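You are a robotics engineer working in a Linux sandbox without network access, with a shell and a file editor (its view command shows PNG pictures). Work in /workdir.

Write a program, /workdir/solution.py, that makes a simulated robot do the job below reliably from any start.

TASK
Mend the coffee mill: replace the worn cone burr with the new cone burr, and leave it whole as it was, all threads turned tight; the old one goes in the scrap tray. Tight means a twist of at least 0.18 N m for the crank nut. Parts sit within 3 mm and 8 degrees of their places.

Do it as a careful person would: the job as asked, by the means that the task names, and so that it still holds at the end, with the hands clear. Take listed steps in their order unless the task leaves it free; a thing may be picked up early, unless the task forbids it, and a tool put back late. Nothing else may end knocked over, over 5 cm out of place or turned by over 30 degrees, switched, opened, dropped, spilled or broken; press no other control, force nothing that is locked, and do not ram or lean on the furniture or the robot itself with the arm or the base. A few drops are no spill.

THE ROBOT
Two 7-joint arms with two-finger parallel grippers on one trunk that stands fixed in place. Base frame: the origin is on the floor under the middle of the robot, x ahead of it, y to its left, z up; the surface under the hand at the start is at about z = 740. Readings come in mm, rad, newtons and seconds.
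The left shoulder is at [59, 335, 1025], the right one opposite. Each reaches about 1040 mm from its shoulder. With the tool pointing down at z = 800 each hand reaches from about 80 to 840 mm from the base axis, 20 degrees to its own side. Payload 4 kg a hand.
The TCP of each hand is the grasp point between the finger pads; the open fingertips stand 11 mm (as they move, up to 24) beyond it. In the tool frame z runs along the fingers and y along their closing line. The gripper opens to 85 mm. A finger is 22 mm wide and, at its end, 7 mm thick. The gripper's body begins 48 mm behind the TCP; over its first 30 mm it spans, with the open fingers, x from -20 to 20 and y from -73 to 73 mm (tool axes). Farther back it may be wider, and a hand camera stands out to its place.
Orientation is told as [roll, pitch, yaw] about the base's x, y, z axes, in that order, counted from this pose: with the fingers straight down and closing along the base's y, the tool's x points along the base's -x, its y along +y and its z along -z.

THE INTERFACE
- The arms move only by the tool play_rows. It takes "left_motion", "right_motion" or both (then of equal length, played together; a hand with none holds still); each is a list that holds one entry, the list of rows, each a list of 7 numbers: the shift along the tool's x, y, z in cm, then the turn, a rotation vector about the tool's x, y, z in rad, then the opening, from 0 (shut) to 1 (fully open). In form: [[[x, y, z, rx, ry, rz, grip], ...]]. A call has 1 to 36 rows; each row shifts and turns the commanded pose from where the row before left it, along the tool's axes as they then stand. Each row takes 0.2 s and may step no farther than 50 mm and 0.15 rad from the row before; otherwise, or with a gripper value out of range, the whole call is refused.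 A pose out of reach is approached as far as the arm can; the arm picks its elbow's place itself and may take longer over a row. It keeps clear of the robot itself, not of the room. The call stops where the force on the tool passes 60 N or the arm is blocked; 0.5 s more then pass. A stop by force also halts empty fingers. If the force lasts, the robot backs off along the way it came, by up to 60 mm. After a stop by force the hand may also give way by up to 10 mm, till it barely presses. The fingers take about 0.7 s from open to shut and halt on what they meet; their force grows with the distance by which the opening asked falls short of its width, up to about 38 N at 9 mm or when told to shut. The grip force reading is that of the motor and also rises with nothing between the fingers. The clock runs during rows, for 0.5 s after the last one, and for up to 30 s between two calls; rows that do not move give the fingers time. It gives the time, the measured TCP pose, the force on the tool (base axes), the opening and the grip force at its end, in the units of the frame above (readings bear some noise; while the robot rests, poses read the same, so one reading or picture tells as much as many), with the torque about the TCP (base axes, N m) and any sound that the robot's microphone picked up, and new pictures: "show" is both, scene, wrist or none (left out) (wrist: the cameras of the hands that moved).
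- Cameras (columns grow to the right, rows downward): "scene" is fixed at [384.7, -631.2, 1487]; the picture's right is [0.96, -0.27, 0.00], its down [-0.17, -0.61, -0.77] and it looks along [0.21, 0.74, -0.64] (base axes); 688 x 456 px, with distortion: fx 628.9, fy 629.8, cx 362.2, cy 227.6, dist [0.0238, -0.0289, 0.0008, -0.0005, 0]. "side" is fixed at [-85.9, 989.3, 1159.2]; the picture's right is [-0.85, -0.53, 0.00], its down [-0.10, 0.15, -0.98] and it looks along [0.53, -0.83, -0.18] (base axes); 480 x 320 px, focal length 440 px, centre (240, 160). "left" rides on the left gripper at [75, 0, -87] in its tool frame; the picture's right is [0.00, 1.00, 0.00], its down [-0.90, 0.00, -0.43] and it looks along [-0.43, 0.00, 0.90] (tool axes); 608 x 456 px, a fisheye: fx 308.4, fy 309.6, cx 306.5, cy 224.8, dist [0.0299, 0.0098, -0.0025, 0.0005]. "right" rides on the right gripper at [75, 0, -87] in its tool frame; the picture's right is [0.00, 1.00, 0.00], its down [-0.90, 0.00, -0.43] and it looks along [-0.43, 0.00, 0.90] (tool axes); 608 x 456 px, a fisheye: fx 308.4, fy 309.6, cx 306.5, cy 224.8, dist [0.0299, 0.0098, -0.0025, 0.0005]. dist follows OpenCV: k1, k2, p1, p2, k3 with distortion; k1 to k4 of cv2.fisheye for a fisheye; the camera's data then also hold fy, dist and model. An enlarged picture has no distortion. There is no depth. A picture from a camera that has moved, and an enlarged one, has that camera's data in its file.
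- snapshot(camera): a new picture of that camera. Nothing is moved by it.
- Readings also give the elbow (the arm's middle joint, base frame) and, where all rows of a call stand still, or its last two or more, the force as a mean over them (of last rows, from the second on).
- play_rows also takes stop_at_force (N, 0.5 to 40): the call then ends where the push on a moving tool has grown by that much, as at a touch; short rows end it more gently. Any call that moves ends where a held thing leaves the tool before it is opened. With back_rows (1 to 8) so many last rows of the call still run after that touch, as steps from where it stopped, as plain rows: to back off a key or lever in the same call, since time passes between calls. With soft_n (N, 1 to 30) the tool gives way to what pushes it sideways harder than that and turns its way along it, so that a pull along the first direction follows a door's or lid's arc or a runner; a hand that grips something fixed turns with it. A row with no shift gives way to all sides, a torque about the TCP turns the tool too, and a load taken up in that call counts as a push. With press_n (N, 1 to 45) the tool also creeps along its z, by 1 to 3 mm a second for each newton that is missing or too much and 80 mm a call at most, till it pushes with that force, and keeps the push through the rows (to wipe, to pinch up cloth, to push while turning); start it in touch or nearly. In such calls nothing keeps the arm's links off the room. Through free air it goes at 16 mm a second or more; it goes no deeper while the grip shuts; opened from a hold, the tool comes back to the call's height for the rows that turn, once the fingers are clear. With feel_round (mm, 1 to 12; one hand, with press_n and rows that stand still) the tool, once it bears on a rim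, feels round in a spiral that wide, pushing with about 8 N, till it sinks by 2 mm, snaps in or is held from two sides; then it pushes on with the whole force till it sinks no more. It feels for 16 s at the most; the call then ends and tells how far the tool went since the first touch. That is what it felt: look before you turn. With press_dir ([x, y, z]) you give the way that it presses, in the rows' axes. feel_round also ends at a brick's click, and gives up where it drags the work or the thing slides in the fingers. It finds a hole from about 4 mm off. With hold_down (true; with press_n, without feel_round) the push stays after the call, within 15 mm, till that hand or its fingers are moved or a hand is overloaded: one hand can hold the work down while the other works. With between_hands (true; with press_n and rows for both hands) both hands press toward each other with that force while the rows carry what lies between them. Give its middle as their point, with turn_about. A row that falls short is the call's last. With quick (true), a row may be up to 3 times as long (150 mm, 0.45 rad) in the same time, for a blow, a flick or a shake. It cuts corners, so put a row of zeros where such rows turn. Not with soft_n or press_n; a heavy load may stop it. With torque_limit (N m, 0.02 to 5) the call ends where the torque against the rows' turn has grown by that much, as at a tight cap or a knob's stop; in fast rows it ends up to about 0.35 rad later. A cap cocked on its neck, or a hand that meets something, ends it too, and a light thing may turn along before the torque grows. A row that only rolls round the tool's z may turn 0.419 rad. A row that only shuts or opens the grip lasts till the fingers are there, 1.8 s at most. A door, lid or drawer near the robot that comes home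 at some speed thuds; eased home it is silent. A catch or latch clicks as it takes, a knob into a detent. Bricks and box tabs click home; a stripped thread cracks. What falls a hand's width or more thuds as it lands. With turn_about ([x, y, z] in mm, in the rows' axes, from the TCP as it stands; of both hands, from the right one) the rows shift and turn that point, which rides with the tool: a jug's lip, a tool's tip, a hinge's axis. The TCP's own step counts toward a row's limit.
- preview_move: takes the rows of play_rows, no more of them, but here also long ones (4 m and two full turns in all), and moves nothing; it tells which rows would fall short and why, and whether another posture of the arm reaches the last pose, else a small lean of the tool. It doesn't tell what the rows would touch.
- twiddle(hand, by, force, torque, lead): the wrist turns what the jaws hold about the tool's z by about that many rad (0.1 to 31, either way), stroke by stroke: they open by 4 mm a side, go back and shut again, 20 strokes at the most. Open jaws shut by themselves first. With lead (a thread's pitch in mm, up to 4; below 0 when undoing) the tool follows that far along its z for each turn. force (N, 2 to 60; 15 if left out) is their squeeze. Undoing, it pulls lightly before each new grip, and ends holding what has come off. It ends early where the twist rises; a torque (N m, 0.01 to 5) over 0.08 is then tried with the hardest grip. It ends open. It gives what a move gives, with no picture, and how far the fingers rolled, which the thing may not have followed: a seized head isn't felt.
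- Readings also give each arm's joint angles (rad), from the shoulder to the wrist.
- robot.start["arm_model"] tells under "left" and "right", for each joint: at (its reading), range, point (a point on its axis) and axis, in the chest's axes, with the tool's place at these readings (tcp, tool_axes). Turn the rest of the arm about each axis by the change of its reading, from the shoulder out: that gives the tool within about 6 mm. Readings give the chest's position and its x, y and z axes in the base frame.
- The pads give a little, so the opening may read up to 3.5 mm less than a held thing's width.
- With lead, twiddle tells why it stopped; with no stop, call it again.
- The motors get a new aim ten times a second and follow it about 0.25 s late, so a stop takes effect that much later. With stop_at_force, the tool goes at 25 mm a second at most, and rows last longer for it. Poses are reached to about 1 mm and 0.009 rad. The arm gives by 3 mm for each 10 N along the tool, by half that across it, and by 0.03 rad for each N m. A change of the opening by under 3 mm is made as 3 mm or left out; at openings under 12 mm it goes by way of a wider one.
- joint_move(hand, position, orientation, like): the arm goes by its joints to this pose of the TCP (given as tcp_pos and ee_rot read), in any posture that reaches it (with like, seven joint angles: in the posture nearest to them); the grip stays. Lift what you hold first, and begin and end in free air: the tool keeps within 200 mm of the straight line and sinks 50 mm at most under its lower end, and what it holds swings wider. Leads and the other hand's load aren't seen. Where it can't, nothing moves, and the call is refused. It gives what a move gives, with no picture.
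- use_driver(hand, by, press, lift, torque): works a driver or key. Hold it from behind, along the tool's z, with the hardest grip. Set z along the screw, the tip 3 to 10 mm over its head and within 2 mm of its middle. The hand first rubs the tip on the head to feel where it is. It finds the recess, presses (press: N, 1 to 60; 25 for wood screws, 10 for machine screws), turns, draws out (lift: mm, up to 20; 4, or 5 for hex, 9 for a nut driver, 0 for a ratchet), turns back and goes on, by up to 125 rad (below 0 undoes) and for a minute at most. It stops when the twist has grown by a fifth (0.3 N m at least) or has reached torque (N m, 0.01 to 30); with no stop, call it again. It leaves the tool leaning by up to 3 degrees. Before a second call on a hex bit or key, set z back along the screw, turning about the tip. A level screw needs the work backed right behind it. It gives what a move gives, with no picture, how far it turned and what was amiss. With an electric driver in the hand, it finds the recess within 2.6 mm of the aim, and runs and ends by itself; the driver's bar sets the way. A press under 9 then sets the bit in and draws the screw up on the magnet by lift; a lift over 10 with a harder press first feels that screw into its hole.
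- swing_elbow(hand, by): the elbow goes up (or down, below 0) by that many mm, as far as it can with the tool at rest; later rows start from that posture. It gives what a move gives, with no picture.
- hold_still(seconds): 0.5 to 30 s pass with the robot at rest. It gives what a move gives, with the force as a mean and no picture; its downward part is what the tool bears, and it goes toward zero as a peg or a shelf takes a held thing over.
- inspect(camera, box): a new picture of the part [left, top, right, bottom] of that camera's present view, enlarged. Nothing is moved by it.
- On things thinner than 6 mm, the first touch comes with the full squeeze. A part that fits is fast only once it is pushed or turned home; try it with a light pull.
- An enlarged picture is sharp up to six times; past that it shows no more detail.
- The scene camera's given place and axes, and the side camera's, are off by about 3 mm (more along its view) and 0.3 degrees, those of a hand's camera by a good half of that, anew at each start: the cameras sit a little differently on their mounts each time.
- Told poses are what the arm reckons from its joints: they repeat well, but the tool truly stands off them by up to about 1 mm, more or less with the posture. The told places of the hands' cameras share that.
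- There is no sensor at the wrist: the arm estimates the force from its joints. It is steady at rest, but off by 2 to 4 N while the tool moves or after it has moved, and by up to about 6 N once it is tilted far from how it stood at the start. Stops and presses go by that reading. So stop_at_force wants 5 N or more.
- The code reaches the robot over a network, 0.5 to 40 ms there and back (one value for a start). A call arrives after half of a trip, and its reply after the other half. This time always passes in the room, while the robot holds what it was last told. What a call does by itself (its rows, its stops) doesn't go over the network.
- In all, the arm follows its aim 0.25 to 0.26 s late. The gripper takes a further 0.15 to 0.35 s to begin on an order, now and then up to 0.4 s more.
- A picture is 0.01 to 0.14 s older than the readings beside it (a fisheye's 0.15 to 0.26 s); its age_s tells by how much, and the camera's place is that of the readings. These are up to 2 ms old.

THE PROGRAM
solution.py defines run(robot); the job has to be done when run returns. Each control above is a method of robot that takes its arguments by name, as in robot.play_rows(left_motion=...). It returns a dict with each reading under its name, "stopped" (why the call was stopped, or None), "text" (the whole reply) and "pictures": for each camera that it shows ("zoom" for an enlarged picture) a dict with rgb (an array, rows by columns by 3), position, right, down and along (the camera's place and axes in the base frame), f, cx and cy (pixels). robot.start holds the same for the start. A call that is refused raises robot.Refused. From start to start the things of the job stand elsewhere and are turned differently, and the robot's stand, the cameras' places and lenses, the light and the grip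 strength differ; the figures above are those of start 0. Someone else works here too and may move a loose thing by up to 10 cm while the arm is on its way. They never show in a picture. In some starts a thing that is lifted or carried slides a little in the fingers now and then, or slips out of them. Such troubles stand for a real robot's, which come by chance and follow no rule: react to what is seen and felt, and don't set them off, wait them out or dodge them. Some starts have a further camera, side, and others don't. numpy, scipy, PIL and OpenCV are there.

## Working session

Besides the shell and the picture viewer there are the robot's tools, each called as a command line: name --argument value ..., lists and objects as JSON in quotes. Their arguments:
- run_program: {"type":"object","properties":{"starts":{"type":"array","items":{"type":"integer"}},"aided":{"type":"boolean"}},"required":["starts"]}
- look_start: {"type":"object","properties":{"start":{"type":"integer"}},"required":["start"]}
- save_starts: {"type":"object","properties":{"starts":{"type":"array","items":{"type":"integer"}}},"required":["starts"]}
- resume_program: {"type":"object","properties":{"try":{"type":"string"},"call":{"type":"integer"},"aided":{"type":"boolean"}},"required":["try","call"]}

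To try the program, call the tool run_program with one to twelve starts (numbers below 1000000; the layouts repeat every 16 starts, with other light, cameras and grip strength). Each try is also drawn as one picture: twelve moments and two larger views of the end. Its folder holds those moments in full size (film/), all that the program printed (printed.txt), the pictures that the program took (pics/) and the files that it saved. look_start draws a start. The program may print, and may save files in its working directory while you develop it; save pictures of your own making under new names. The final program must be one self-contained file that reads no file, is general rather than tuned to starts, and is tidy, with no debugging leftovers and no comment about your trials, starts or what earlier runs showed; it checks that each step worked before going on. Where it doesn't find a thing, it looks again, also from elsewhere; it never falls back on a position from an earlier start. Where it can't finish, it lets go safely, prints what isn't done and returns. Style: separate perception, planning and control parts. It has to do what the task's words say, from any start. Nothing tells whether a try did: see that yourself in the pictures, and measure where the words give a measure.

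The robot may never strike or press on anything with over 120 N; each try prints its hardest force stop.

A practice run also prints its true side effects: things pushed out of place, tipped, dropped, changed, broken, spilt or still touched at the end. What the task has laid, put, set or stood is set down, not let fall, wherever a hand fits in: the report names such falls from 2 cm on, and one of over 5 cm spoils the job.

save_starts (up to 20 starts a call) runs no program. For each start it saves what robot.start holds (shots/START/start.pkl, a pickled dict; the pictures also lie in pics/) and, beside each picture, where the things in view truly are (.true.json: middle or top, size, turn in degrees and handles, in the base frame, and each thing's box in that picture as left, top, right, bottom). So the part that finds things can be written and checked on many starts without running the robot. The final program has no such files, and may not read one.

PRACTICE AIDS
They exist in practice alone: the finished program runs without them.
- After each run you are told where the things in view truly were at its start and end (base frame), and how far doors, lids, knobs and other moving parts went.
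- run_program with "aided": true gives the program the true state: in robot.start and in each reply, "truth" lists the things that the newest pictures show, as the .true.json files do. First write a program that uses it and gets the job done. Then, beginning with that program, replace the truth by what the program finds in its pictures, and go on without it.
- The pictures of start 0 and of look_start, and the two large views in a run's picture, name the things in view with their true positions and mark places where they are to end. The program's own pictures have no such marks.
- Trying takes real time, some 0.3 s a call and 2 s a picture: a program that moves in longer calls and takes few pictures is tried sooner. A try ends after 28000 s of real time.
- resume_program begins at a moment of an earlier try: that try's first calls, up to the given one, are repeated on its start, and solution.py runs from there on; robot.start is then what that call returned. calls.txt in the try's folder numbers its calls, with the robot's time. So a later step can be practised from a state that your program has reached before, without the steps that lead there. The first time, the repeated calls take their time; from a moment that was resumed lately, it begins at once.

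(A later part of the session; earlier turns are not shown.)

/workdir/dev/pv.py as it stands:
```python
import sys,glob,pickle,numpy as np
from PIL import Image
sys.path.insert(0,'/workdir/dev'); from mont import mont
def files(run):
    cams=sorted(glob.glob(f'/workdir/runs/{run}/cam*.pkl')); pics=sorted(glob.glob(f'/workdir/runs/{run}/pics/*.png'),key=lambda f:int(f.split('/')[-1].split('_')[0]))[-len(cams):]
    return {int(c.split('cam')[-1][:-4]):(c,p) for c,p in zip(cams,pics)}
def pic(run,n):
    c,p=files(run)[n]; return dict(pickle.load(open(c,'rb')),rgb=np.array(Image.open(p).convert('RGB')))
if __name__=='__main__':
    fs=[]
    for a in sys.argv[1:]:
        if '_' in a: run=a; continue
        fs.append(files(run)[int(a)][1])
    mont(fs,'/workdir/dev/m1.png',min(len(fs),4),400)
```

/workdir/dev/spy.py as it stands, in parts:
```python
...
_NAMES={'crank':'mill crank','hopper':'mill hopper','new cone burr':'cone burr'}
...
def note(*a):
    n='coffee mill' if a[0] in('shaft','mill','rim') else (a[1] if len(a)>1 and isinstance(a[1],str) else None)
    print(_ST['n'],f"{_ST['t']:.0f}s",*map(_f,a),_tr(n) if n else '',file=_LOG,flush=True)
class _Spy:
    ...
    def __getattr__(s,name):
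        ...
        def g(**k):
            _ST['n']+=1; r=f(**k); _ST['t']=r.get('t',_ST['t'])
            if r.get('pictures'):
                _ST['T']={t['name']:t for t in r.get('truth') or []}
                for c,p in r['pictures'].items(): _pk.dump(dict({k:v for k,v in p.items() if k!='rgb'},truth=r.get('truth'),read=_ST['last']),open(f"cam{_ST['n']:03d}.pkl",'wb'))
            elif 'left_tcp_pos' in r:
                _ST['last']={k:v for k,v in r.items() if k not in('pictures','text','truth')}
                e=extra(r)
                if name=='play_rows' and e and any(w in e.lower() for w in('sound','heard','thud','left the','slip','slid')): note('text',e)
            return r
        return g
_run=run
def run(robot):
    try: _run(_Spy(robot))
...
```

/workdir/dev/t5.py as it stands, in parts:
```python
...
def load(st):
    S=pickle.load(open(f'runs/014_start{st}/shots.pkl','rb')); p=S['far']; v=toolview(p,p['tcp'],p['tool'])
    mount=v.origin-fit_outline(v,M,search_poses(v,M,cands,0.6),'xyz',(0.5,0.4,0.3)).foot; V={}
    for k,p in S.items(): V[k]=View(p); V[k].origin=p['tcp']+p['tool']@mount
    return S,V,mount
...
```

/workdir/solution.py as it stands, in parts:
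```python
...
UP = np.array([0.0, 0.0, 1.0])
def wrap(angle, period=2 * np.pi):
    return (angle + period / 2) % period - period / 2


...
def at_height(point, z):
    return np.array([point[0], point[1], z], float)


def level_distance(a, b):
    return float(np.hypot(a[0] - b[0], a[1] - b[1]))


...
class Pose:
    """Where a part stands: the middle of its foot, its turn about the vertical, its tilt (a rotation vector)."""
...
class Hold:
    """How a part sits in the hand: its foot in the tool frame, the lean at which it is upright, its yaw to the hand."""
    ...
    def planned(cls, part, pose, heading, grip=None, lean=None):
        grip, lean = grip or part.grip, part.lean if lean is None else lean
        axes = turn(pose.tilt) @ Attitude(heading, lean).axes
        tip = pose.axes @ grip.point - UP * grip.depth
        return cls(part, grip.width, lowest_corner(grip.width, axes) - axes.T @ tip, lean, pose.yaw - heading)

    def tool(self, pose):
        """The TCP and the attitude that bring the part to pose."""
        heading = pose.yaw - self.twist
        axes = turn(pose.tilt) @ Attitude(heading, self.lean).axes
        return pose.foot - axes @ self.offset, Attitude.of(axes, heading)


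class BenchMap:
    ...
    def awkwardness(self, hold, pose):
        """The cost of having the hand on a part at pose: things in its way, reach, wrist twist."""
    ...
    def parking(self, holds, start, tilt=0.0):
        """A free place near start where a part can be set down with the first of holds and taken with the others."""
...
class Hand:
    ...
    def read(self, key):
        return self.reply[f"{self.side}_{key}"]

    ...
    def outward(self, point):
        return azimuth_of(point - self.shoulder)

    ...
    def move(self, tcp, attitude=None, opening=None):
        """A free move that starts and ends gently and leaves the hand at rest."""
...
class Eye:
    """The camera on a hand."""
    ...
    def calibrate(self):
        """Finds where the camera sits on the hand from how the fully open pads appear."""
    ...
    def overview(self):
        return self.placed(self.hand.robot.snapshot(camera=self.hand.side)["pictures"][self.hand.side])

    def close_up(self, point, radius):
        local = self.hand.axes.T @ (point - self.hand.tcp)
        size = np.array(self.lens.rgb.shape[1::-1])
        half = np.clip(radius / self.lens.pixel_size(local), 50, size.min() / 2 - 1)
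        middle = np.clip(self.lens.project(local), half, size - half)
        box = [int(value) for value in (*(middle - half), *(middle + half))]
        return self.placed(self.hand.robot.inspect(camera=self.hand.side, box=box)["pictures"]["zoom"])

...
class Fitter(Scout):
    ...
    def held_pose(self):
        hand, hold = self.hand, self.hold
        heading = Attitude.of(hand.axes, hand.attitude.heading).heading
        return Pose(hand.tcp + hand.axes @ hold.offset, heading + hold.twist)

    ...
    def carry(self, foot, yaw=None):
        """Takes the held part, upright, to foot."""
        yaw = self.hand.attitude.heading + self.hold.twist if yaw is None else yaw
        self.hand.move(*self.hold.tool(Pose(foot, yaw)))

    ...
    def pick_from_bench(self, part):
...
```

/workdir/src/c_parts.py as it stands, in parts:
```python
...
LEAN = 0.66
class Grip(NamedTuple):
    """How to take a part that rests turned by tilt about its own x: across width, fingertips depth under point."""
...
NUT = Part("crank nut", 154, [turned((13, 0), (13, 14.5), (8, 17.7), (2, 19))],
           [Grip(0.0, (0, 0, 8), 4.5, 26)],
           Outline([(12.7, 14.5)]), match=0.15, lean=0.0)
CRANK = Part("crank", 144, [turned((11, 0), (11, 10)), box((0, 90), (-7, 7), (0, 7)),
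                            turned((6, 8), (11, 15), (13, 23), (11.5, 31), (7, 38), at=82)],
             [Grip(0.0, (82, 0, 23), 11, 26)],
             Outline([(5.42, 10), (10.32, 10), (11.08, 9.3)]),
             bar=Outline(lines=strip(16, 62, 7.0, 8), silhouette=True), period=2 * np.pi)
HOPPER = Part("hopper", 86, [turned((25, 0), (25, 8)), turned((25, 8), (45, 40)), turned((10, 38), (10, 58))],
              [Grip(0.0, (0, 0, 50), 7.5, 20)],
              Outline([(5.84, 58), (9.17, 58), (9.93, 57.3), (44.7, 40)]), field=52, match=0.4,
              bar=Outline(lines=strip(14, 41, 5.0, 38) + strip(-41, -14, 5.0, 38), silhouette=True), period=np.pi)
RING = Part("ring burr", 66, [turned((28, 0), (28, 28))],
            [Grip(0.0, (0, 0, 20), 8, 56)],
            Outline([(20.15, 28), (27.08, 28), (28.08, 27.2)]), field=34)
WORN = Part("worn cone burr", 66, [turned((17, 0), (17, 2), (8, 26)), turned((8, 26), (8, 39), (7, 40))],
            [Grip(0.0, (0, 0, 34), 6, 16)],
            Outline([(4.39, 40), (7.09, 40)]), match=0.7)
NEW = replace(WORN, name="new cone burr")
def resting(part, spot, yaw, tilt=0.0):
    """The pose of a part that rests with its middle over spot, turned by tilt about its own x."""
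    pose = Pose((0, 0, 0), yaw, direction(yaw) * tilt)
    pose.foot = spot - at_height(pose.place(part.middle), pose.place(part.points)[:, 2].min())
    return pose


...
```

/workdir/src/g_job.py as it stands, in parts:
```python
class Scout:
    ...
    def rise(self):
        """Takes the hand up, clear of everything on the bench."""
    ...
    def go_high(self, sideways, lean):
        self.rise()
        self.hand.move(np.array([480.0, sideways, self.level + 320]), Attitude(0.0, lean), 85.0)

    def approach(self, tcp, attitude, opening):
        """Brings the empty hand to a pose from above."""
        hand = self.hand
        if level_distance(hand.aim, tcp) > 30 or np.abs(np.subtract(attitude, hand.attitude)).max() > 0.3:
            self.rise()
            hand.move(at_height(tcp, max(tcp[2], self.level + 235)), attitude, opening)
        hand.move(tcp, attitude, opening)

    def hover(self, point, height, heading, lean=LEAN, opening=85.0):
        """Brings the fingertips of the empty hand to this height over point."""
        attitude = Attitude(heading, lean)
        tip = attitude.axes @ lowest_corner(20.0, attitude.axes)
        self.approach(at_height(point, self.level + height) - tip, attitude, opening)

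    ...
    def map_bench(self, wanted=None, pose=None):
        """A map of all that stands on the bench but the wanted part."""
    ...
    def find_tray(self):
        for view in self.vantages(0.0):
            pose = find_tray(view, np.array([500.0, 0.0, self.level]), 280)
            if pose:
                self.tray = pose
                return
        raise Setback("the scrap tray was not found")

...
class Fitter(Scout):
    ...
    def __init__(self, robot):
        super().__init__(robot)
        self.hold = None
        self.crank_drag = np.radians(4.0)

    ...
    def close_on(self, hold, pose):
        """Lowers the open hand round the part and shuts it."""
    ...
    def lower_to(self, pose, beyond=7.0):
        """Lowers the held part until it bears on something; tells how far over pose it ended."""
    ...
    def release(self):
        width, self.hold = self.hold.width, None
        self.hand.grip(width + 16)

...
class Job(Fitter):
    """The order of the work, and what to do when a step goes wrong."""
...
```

View /workdir/runs/026_start0/film.png

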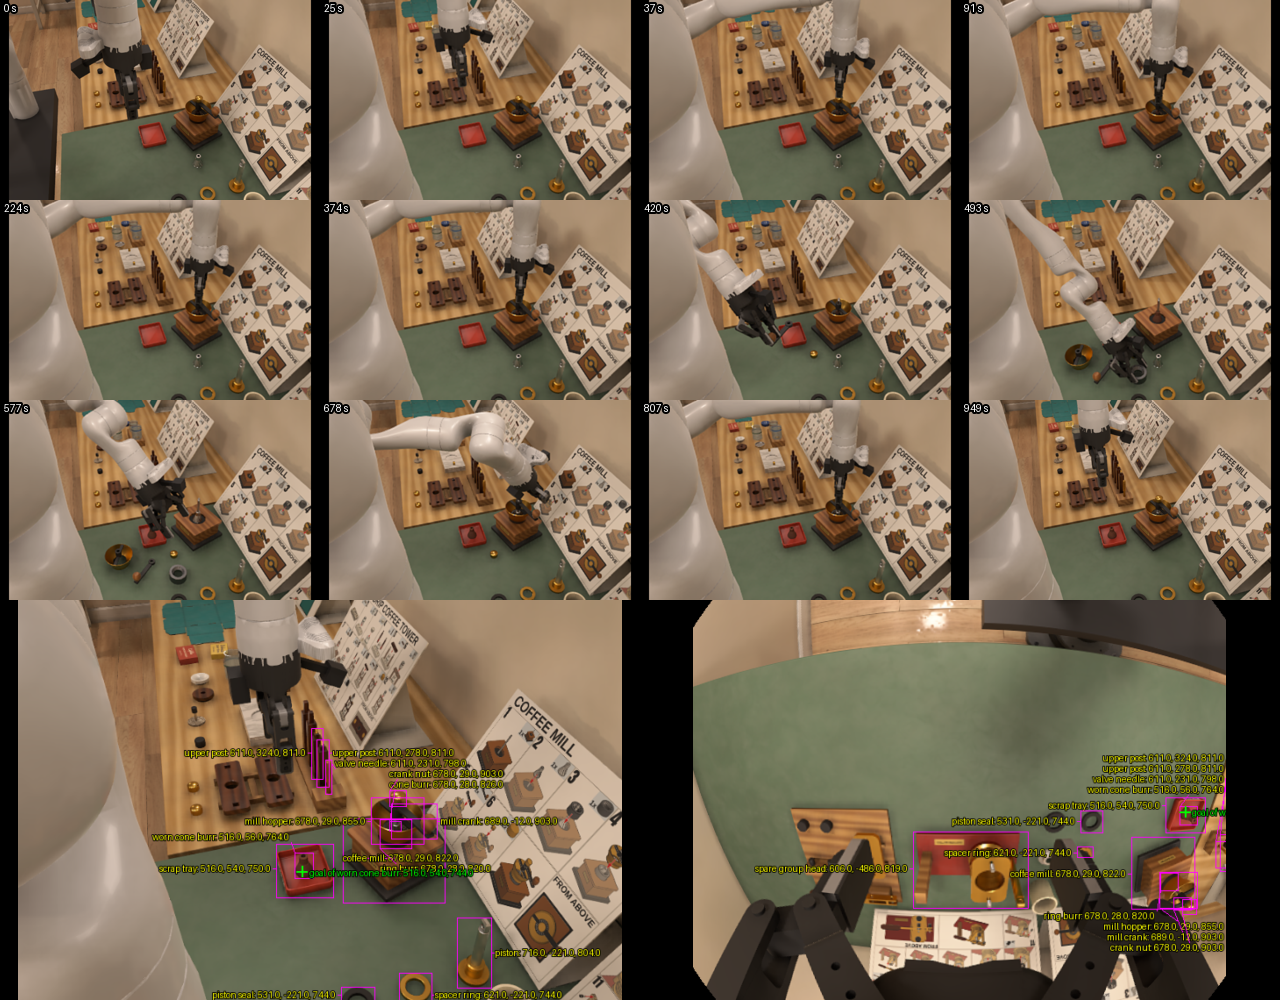

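```bash
cd /workdir && sed -n '/lowered hopper/,$p' runs/026_start17/log.txt | sed -n '/grip crank 2/,$p' | cut -c1-200; cp solution.py old/solution_026.py; cp -r src old/src_026
```

```text
234 628s grip crank 25.50 33.40 [0.22 0.23 0.25]  <T 375 -5 z740 y-22 t0>
237 637s shaft [678.48 -29.75 739.22] 0.79 0.62  <T 678 -30 z740 y-145 t0>
238 637s measure crank [661.54 -8.43 927.09] 0.68 0.65  <T 629 -34 z927 y-142 t0>
239 637s turn crank 218.56 0.56 0.38  <T 629 -34 z927 y-142 t0>
239 637s hold crank [0.21 -0.00 -0.12] 0.12  <T 629 -34 z927 y-142 t0>
242 642s lowered crank 0.38 [-2.90 0.20 -0.30]  <T 629 -34 z927 y-142 t0>
243 642s measure crank [678.57 -29.79 883.86] 0.67 0.68  <T 646 -56 z884 y-142 t0>
244 642s turn crank 218.47 0.45 0.42  <T 646 -56 z884 y-142 t0>
244 642s hold crank [0.05 0.00 -0.46] -0.08  <T 646 -56 z884 y-142 t0>
250 652s mill [678.68 -30.47 739.34] 35.15 0.87 0.50  <T 678 -30 z740 y-145 t0>
250 652s turn crank 215.29 0.89 0.55  <T 643 -55 z871 y-144 t9>
250 652s seated crank 0.62  <T 643 -55 z871 y-144 t9>
250 652s turn hopper 35.35 0.43 0.30  <T 679 -30 z826 y-144 t0>
250 652s seated hopper -0.27  <T 679 -30 z826 y-144 t0>
255 660s measure crank nut [481.48 -124.58 739.22] 0.89 0.28 1.52  <T 481 -124 z740 y-147 t0>
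259 667s grip crank nut 25.50 34.10 [0.02 -0.42 -0.35]  <T 481 -124 z740 y-147 t0>
262 672s shaft [678.27 -30.24 739.22] 0.73 0.80  <T 678 -30 z740 y-145 t0>
263 672s measure crank nut [652.03 -43.43 927.42] 0.66 0.41 1.61  <T 652 -43 z928 y-147 t0>
263 672s hold crank nut [0.00 -0.23 -0.49] 0.00  <T 652 -43 z928 y-147 t0>
266 676s lowered crank nut 0.31 [-0.10 -0.10 -0.90]  <T 652 -43 z928 y-147 t0>
267 709s twiddle [678.00 -29.80 926.30] 38.90 fingers rolled: 6.283 / strokes: 4 
269 743s twiddle [678.10 -29.70 924.60] 38.90 fingers rolled: 6.283 / strokes: 4 
271 777s twiddle [677.60 -30.00 924.80] 38.90 fingers rolled: 6.283 / strokes: 4 
273 811s twiddle [678.00 -30.20 922.00] 38.90 fingers rolled: 6.283 / strokes: 4 
275 846s twiddle [678.20 -29.90 920.90] 38.90 fingers rolled: 6.283 / strokes: 4 
277 880s twiddle [677.80 -29.90 919.90] 38.90 fingers rolled: 6.283 / strokes: 4 
279 894s twiddle [677.90 -29.90 920.90] 39.60 fingers rolled: 0.367 / strokes: 2 / stopped: the twist at the wrist rose to the torque asked for 
281 908s twiddle [677.70 -29.90 920.70] 38.40 fingers rolled: 0.035 / strokes: 2 / stopped: the twist at the wrist rose to the torque asked for 
287 916s mill [678.55 -30.11 739.07] 35.20 0.88 0.57  <T 678 -30 z740 y-145 t0>
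287 916s turn crank 211.51 0.94 0.62  <T 643 -52 z884 y-148 t0>
287 916s seated crank -3.21  <T 643 -52 z884 y-148 t0>
287 916s turn hopper 35.50 0.44 0.31  <T 679 -30 z826 y-144 t0>
287 916s seated hopper -0.17  <T 679 -30 z826 y-144 t0>
288 919s end 
```

```bash
cd /workdir && ls runs | tr '\n' ' '; python3 - <<'E'
import pickle,glob
c=pickle.load(open('runs/026_start0/cam248.pkl','rb'))
print([t for t in c['truth'] if t['name']=='mill crank'])
E
grep -h -i -B1 -A3 "left the" runs/02[34]*/log.txt | cut -c1-220 | head -40; cat dev/x1.py | head -40
```

```text
002_start0 003_start0 004_start0 005_start0 006_start0 007_start0 008_start0 009_start0 010_start0 011_start0 012_start0 013_start0 014_start0 014_start1 014_start2 014_start3 014_start4 014_start5 014_start6 014_start7 015_start0 015_start1 016_start0 017_start0 018_start0 019_start0 019_start1 020_start0 021_start0 022_start0 022_start1 022_start2 022_start3 023_start1 023_start17 023_start4 023_start5 023_start6 023_start7 024_start0 025_start0 025_start17 026_start0 026_start17 [{'name': 'mill crank', 'centre': [692.0, -13.0, 898.0], 'size': [106.0, 26.0, 38.0], 'yaw': -71.0, 'tilt': 8, 'foot_top_z': [871.0, 925.0]}]
90 134s hold new cone burr [-0.05 0.20 0.11]  <T 514 -56 z908 y54 t0>
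91 136s text stopped in row 7 (right hand): the held thing left the tool; the commanded pose is now the measured one 
91 136s setback new cone burr a part left the tool [510.40 -60.20 852.40] 0.00 25.50  <T 514 -56 z908 y54 t0>
92 136s after new cone burr  <T 554 -39 z725 y141 t105>
97 142s measure new cone burr [617.72 -288.53 739.74] 0.52 0.42  <T 554 -38 z726 y146 t105>
98 142s measure new cone burr [623.81 288.65 739.74] 0.78 0.40  <T 554 -38 z726 y146 t105>
--
30 44s hold new cone burr [-0.10 0.11 0.00]  <T 385 5 z908 y-92 t0>
31 45s text heard: thud / stopped in row 4 (left hand): the held thing left the tool; the commanded pose is now the measured one 
31 45s setback new cone burr a part left the tool [440.50 -32.00 960.50] 0.00 23.30  <T 385 5 z908 y-92 t0>
32 45s after new cone burr  <T 406 -31 z725 y-96 t104>
37 51s measure new cone burr [627.39 288.88 739.23] 0.77 0.44  <T 406 -32 z724 y-95 t104>
38 51s measure new cone burr [618.92 -288.12 739.23] 0.54 0.44  <T 406 -32 z724 y-95 t104>

def run(robot):
    robot=_Spy(robot); job=Job(robot); h=job.hand=job.hands['left']; h.opening=85; job.eye=Eye(h)
    job.go_high(0,LEAN); job.eye.calibrate()
    job.go_high(0,0)
    T={t['name']:t for t in robot.snapshot(camera='left')['truth']}
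    # side views, the tool upright and the camera looking back under the hand
    for n,hd,r,z in (('mill crank',0.33,65,15),('mill hopper',-0.6,60,25),('ring burr',-0.2,40,14),('crank nut',0.0,22,9),('cone burr',0.9,30,20)):
        c=at_height(T[n]['centre'],740+z)
        job.rise()
        tcp=c+direction(hd)*70
        try:
            h.move(at_height(tcp,950),hd,0.0,85); h.move(at_height(tcp,800),hd,0.0)
            job.eye.close_up(c,r)
        except Setback as s: print(n,s)
    job.go_high(0,0)
    for box in ([330,320,400,390],[400,325,460,395],[215,370,305,456],[400,215,480,300]): robot.inspect(camera='scene',box=box)
```

```bash
cd /workdir && python3 - <<'E'
p='src/c_parts.py'; s=open(p).read()
s=s.replace("[Grip(0.0, (0, 0, 8), 4.5, 26)]","[Grip(0.0, (0, 0, 8), 4.5, 26), Grip(np.pi / 2, (0, 0, 15), 10, 26), Grip(np.pi, (0, 0, 5), 8, 26)]")
s=s.replace("[Grip(0.0, (82, 0, 23), 11, 26)]","[Grip(0.0, (82, 0, 23), 11, 26), Grip(1.5, (82, 0, 28), 9.5, 26), Grip(-1.5, (82, 0, 28), 9.5, 26)]")
s=s.replace("[Grip(0.0, (0, 0, 50), 7.5, 20)]","[Grip(0.0, (0, 0, 50), 7.5, 20), Grip(1.01, (0, 0, 55), 6, 20), Grip(2.67, (0, 0, 3), 5, 52)]")
s=s.replace("[Grip(0.0, (0, 0, 20), 8, 56)]","[Grip(0.0, (0, 0, 20), 8, 56), Grip(np.pi / 2, (0, 0, 21), 8, 56), Grip(np.pi, (0, 0, 8), 8, 56)]")
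s=s.replace("[Grip(0.0, (0, 0, 34), 6, 16)]","[Grip(0.0, (0, 0, 34), 6, 16), Grip(1.81, (0, 0, 35), 6, 19)]")
open(p,'w').write(s)
p='src/g_job.py'; s=open(p).read()
s=s.replace("np.radians(4.0)","np.radians(7.0)")
open(p,'w').write(s)
E
cat > dev/xlib.py <<'E'

def dev_job(robot):
    job=Job(robot); side='left' if robot.start['left_tcp_pos'][1]<450 else 'right'
    h=job.hand=job.hands[side]; h.opening=85; job.eye=Eye(h)
    job.go_high(0,LEAN); job.eye.calibrate(); job.level=739.2
    job.go_high(0,0); job.eye.overview(); T=_ST['T']
    job.mill=Pose(at_height(T['coffee mill']['centre'],job.level),np.radians(T['coffee mill']['yaw']))
    job.fitted=[]; job.misfit=None; job.find_tray()
    for p in (NUT,CRANK,HOPPER,RING,WORN,NEW):
        t=T[_NAMES.get(p.name,p.name)]
        job.loose[p]=resting(p,at_height(t['centre'],t['foot_top_z'][0]-0.8),np.radians(t['yaw']))
    return job
def dev_look(job,part):
    job.go_high(0,0); job.eye.overview(); t=_ST['T'].get(_NAMES.get(part.name,part.name))
    note('lies',part.name)
    if t is None: return
    c=np.array(t['centre'],float)
    job.hover(c,c[2]-job.level+75,job.hand.outward(c)); job.eye.close_up(c,part.radius+25); note('closeup',part.name)
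    return c
E
cat > dev/x2.py <<'E'

def run(robot):
    job=dev_job(_Spy(robot)); h=job.hand
    for part in (NEW,RING,NUT,CRANK,HOPPER):
        try:
            pose=job.loose.pop(part); job.map_bench(part,pose); b=job.bench; out=h.outward(pose.foot)
            grip=part.grips[1]; opts=[]
            for dh in ([wrap(pose.yaw+np.pi/2-out,np.pi)] if part is CRANK else np.arange(-1.5,1.6,0.1)):
                p=pose if part is CRANK else Pose(pose.foot,out+dh+np.pi/2)
                sg=np.sign(np.sin(p.yaw-out-dh))
                for lean in (1.0,-0.6):
                    hold=Hold.planned(part,p,out+dh,None,lean)
                    opts.append((b.awkwardness(hold,p),hold,p,sg*np.sign(lean)*min(abs(grip.tilt),1.6)))
            c,hold,p,tilt=min(opts,key=lambda o:o[0]); note('plan',part.name,c,hold.lean,tilt)
            tcp,att=hold.tool(p); job.approach(tcp+UP*70,att,hold.width+16); job.close_on(hold,p); job.rise()
            tgt=b.parking([job.hold],pose.foot,tilt); tcp,att=job.hold.tool(tgt); note('att',list(att))
            h.move(at_height(tcp,h.aim[2]),att); h.move(tcp+UP*22); job.lower_to(tgt,12); job.release(); h.move(h.aim+UP*60)
            c=dev_look(job,part); job.loose[part]=resting(part,at_height(c,job.level),tgt.yaw,tilt)
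        except Setback as s:
            note('setback',part.name,str(s)); h.grip(85)
    note('end')
E
cat src/[a-g]_*.py dev/spy.py dev/xlib.py dev/x2.py > solution.py; sed -n 178,186p runs/026_start0/calls.txt | cut -c1-150; grep -n "" runs/026_start0/calls.txt | sed -n 158,164p | cut -c1-150
```

```text
178 568.4 s play_rows
179 570.2 s play_rows
180 570.2 s inspect
181 573.6 s play_rows
182 573.6 s snapshot
183 577.1 s play_rows
184 579.3 s play_rows
185 579.3 s inspect
186 580.7 s play_rows
158:158 531.8 s play_rows
159:159 534.9 s play_rows
160:160 534.9 s snapshot
161:161 536.5 s play_rows
162:162 536.5 s snapshot
163:163 539.7 s play_rows
164:164 541.8 s play_rows
```

resume_program --try "runs/026_start0" --call 159 --aided true

```text
start 0: the program ran to its end; ended at 736 s after 97 calls; force stops 0; side effects: none; picture: runs/027_start0/film.png
truly, at the start (base frame, mm): coffee mill middle [678.0, 29.0, 822.0], turned -72.0 degrees; cone burr middle [634.0, -106.0, 760.0], turned 164.0 degrees; ring burr middle [678.0, 29.0, 820.0], turned -72.0 degrees; mill hopper middle [678.0, 29.0, 855.0], turned -72.0 degrees; mill crank middle [691.0, -11.0, 903.0], turned -72.0 degrees; crank nut middle [678.0, 29.0, 903.0], turned -72.0 degrees; worn cone burr middle [678.0, 29.0, 826.0], turned -72.0 degrees; scrap tray top [516.0, 54.0, 744.0], turned -90.0 degrees; valve needle middle [611.0, 231.0, 798.0], turned -90.0 degrees; tower shelf middle [421.0, 324.0, 760.0], turned -90.0 degrees; upper post middle [611.0, 278.0, 811.0], turned -90.0 degrees; piston seal middle [531.0, -221.0, 744.0], turned -90.0 degrees; dome nut middle [341.0, 284.0, 749.0], turned -90.0 degrees; tower shelf middle [511.0, 324.0, 760.0], turned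 -90.0 degrees; upper post middle [611.0, 324.0, 811.0], turned -90.0 degrees; shelf rest middle [466.0, 324.0, 747.0], turned -90.0 degrees
truly, at the end (base frame, mm): coffee mill middle [678.0, 29.0, 822.0], turned -72.0 degrees; cone burr middle [326.0, 80.0, 752.0], turned -92.0 degrees; ring burr middle [340.0, -144.0, 767.0], turned -99.0 degrees; mill hopper middle [412.0, -217.0, 780.0], turned -122.0 degrees; mill crank middle [457.0, -89.0, 759.0], turned -137.0 degrees; crank nut middle [402.0, 85.0, 753.0], turned -125.0 degrees; worn cone burr middle [516.0, 56.0, 764.0], turned -77.0 degrees; scrap tray top [516.0, 54.0, 744.0], turned -90.0 degrees; piston seal middle [531.0, -221.0, 744.0], turned -90.0 degrees; piston seal middle [531.0, -306.0, 744.0], turned -90.0 degrees; spacer ring middle [621.0, -221.0, 744.0], turned -90.0 degrees; piston collar middle [621.0, -306.0, 748.0], turned -90.0 degrees; scrap tray middle [516.0, 54.0, 750.0], turned -90.0 degrees; piston middle [716.0, -221.0, 804.0], turned -90.0 degrees; cylinder liner middle [716.0, -311.0, 772.0], turned -90.0 degrees; spare group head middle [606.0, -486.0, 819.0], turned -90.0 degrees
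```

```bash
cd /workdir && cut -c1-220 runs/027_start0/log.txt; python3 dev/pv.py 027_start0 $(grep closeup runs/027_start0/log.txt | cut -d' ' -f1) $(grep lies runs/027_start0/log.txt | tail -1| cut -d' ' -f1)
```

```text
2 538s calibrate [-2.12 -1.04 -1.91] 0.86 
6 542s tray [516.00 56.00 739.20] 0.96 2.71 
8 544s plan new cone burr 1.25 1.00 1.60  <T 634 -106 z740 y164 t0>
14 556s grip new cone burr 14.70 37.70 [0.65 0.07 0.65]  <T 634 -106 z740 y164 t0>
15 558s parking new cone burr [309.50 91.29 756.25] -0.60 182.63  <T 634 -106 z740 y164 t0>
15 558s att [-0.60 -0.60 0.00] 
18 569s lowered new cone burr -2.58 [0.20 -1.10 1.10]  <T 634 -106 z740 y164 t0>
23 577s lies new cone burr  <T 326 80 z726 y-92 t105>
25 585s short [321.69 84.12 852.62] [0.91 -1.52 88.58] left hand out of reach, approached as far as the arm can: row 2 (row 2: joint 4 at its end (1 is at the shoulder); short by 9.0 mm and 0.0 rad) [-0.98 -0.15 -1.51 2.
26 586s short [321.69 84.12 852.62] [0.51 -1.32 86.08] left hand out of reach, approached as far as the arm can: row 1 (row 1: joint 4 at its end (1 is at the shoulder); short by 11.0 mm and 0.017 rad) [-1.03 -0.21 -1.50
26 586s setback new cone burr a pose was not reached  <T 326 80 z726 y-92 t105>
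30 591s plan ring burr 0.34 1.00 1.57  <T 555 -137 z740 y-92 t0>
36 604s grip ring burr 56.00 37.80 [-0.34 0.49 0.10]  <T 555 -137 z740 y-92 t0>
37 607s parking ring burr [324.28 -145.22 767.20] -0.20 190.77  <T 555 -137 z740 y-92 t0>
37 607s att [-0.20 -0.57 0.00] 
40 617s lowered ring burr 2.39 [1.80 -1.10 -0.60]  <T 555 -137 z740 y-92 t0>
43 622s short [356.68 -151.34 974.20] [-0.78 0.54 -9.50] left hand out of reach, approached as far as the arm can: row 6 (row 6: joint 3, 6 at its end (1 is at the shoulder); short by 10.0 mm and 0.0 rad) [-2.32 -1.09 -3
44 623s short [356.68 -151.34 974.20] [-1.68 1.74 -6.00] left hand out of reach, approached as far as the arm can: row 2 (row 2: joint 3, 6 at its end (1 is at the shoulder); short by 6.0 mm and 0.0 rad) [-2.32 -1.08 -3.
44 623s setback ring burr a pose was not reached  <T 555 -137 z740 y-92 t0>
47 627s plan crank nut 1.25 1.00 1.57  <T 567 -52 z740 y-77 t0>
53 642s grip crank nut 25.90 37.20 [0.03 -0.76 0.13]  <T 567 -52 z740 y-77 t0>
54 644s parking crank nut [390.16 85.36 752.20] -0.60 145.82  <T 567 -52 z740 y-77 t0>
54 644s att [-0.60 -0.57 0.00] 
57 654s lowered crank nut 2.44 [0.70 -1.60 1.70]  <T 567 -52 z740 y-77 t0>
62 662s lies crank nut  <T 402 85 z736 y-125 t90>
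65 668s closeup crank nut  <T 402 85 z736 y-125 t90>
68 674s plan crank 49.24 1.00 -1.50  <T 457 -89 z740 y-137 t0>
74 688s setback crank something is in the way of the crank  <T 457 -89 z740 y-137 t0>
78 696s plan hopper 69.24 1.00 1.01  <T 386 -28 z740 y-114 t0>
84 710s grip hopper 19.80 37.60 [-0.22 0.66 0.33]  <T 386 -28 z740 y-114 t0>
85 712s parking hopper [384.73 -199.34 760.37] -1.00 186.37  <T 386 -28 z740 y-114 t0>
85 712s att [-1.00 -0.01 0.00] 
88 721s lowered hopper 6.67 [0.10 0.10 -1.90]  <T 386 -28 z740 y-114 t0>
89 722s lowered hopper 6.37 [-0.30 -1.30 -2.50]  <T 386 -28 z740 y-114 t0>
94 730s lies hopper  <T 412 -217 z711 y-122 t70>
97 736s closeup hopper  <T 412 -217 z711 y-122 t70>
97 736s end 
```

View /workdir/dev/m1.png

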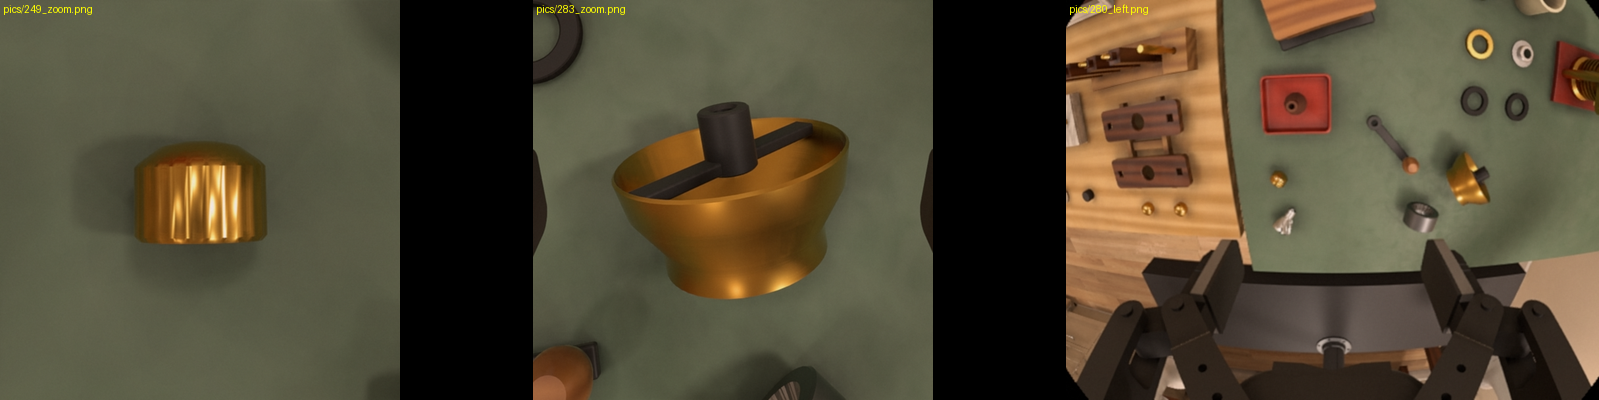

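```bash
cd /workdir && python3 - <<'E'
p='dev/spy.py'; s=open(p).read()
s=s.replace("""            _ST['n']+=1; r=f(**k); _ST['t']=r.get('t',_ST['t'])
""","""            _ST['n']+=1
            key=next((q for q in k if q.endswith('_motion')),None)
            if name=='play_rows' and _ST.get('drop') is not None and k[key][0][0][6]==0:
                rows=[list(q) for q in k[key][0]]; path=np.cumsum([np.linalg.norm(q[:3])*10 for q in rows])
                if path[-1]>_ST['drop']:
                    i=max(int(np.searchsorted(path,_ST['drop']))-1,0); _ST['drop']=None; rows=rows[:i+4]
                    for q in rows[i:]: q[6]=min(1.0,_ST['last'][key[:-6]+'opening']/85+0.2)
                    f(**dict(k,**{key:[rows]})); r=f(**{key:[[[0.0]*7]]}); r['stopped']='the held thing left the tool'; note('INJECTED DROP',r[key[:-6]+'tcp_pos'])
                else: _ST['drop']-=path[-1]; r=f(**k)
            else: r=f(**k)
            _ST['t']=r.get('t',_ST['t'])
""")
open(p,'w').write(s)
E
cat > dev/x3.py <<'E'

def run(robot):
    job=dev_job(_Spy(robot)); h=job.hand; rng=np.random.default_rng(SEED)
    job.vantages=lambda lean:(job.go_high(0,0) or job.eye.overview() for _ in [0])
    for part in (NEW,NUT,RING,CRANK,HOPPER):
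        for k in range(4):
            try:
                job.pick_from_bench(part); job.carry(at_height(job.held_pose().foot,job.level+174)); p=job.held_pose().foot
                tgt=max((np.array([x,y,p[2]]) for x,y in ((620,-80),(400,-80),(430,-200),(560,-150),(400,40))),key=lambda q:min(level_distance(p,q),180)+rng.uniform(0,60))
                _ST['drop']=level_distance(p,tgt)*rng.uniform(0.25,0.75); job.carry(tgt)
            except Setback as s:
                if 'slipped' not in str(s): note('setback',part.name,str(s))
            job.hold=None; h.grip(85); job.go_high(0,0); job.eye.overview(); t=_ST['T'].get(_NAMES.get(part.name,part.name)); note('lies',part.name)
            if t is None: break
            c=np.array(t['centre'],float); job.eye.close_up(c,part.radius+25); note('closeup',part.name)
            if t.get('tilt',0)>5 or t['foot_top_z'][0]>746: break
            job.loose[part]=resting(part,at_height(c,t['foot_top_z'][0]-0.8),np.radians(t['yaw']))
    note('end')
E
(cat src/[a-g]_*.py dev/spy.py dev/xlib.py dev/x3.py; echo "SEED=1") > solution.py
```

```text
(no output)
```

resume_program --try "runs/026_start0" --call 159 --aided true

```text
start 0: the program ran to its end; ended at 735 s after 138 calls; force stops 0; side effects: cm crank was dropped, not set down; cm ring was dropped, not set down; cm cone was dropped, not set down; cm hopper was dropped, not set down; cm nut was dropped, not set down; picture: runs/028_start0/film.png
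truly, at the start (base frame, mm): coffee mill middle [678.0, 29.0, 822.0], turned -72.0 degrees; cone burr middle [634.0, -106.0, 760.0], turned 164.0 degrees; ring burr middle [678.0, 29.0, 820.0], turned -72.0 degrees; mill hopper middle [678.0, 29.0, 855.0], turned -72.0 degrees; mill crank middle [691.0, -11.0, 903.0], turned -72.0 degrees; crank nut middle [678.0, 29.0, 903.0], turned -72.0 degrees; worn cone burr middle [678.0, 29.0, 826.0], turned -72.0 degrees; scrap tray top [516.0, 54.0, 744.0], turned -90.0 degrees; valve needle middle [611.0, 231.0, 798.0], turned -90.0 degrees; tower shelf middle [421.0, 324.0, 760.0], turned -90.0 degrees; upper post middle [611.0, 278.0, 811.0], turned -90.0 degrees; piston seal middle [531.0, -221.0, 744.0], turned -90.0 degrees; dome nut middle [341.0, 284.0, 749.0], turned -90.0 degrees; tower shelf middle [511.0, 324.0, 760.0], turned -90.0 degrees; upper post middle [611.0, 324.0, 811.0], turned -90.0 degrees; shelf rest middle [466.0, 324.0, 747.0], turned -90.0 degrees
truly, at the end (base frame, mm): coffee mill middle [678.0, 29.0, 822.0], turned -72.0 degrees; cone burr middle [529.0, -77.0, 752.0], turned -103.0 degrees; ring burr middle [487.0, -114.0, 754.0], turned -91.0 degrees; mill hopper middle [618.0, -83.0, 780.0], turned -160.0 degrees; mill crank middle [447.0, -244.0, 753.0], turned 167.0 degrees; crank nut middle [463.0, -10.0, 749.0], turned -7.0 degrees; worn cone burr middle [518.0, 56.0, 764.0], turned -74.0 degrees; scrap tray top [520.0, 54.0, 744.0], turned -85.0 degrees; scrap tray middle [520.0, 54.0, 750.0], turned -85.0 degrees; valve needle middle [611.0, 231.0, 798.0], turned -90.0 degrees; piston seal middle [531.0, -221.0, 744.0], turned -90.0 degrees; upper post middle [611.0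, 278.0, 811.0], turned -90.0 degrees; spacer ring middle [621.0, -221.0, 744.0], turned -90.0 degrees; piston middle [716.0, -221.0, 804.0], turned -90.0 degrees; upper post middle [611.0, 324.0, 811.0], turned -90.0 degrees; spare group head middle [606.0, -486.0, 819.0], turned -90.0 degrees
```

```bash
cd /workdir && grep -E "INJ|lies|setback|short" runs/028_start0/log.txt | cut -c1-160; cat runs/028_start0/printed.txt | tail -3; python3 dev/pv.py 028_start0 $(grep closeup runs/028_start0/log.txt | grep -v " t0>" | cut -d' ' -f1) $(grep lies runs/028_start0/log.txt | tail -1| cut -d' ' -f1)
```

```text
17 558s INJECTED DROP [443.50 -82.10 967.70] 
20 566s lies new cone burr  <T 534 -67 z725 y-115 t104>
32 580s INJECTED DROP [406.40 36.70 939.80] 
36 589s lies crank nut  <T 463 -10 z740 y-7 t180>
48 605s INJECTED DROP [406.10 -80.30 948.20] 
52 615s lies ring burr  <T 474 -108 z738 y-89 t8>
64 631s setback crank the crank is not between the fingers  <T 457 -89 z740 y-137 t0>
68 639s lies crank  <T 453 -93 z740 y-131 t0>
79 652s setback crank something is in the way of the crank  <T 453 -93 z740 y-131 t0>
83 659s lies crank  <T 453 -93 z740 y-131 t0>
94 673s setback crank something is in the way of the crank  <T 453 -93 z740 y-131 t0>
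98 680s lies crank  <T 453 -93 z740 y-131 t0>
112 698s INJECTED DROP [370.00 -255.90 950.80] 
116 707s lies crank  <T 447 -244 z734 y167 t77>
129 725s INJECTED DROP [612.50 -73.50 981.80] 
132 735s lies hopper  <T 618 -83 z711 y-160 t70>
```

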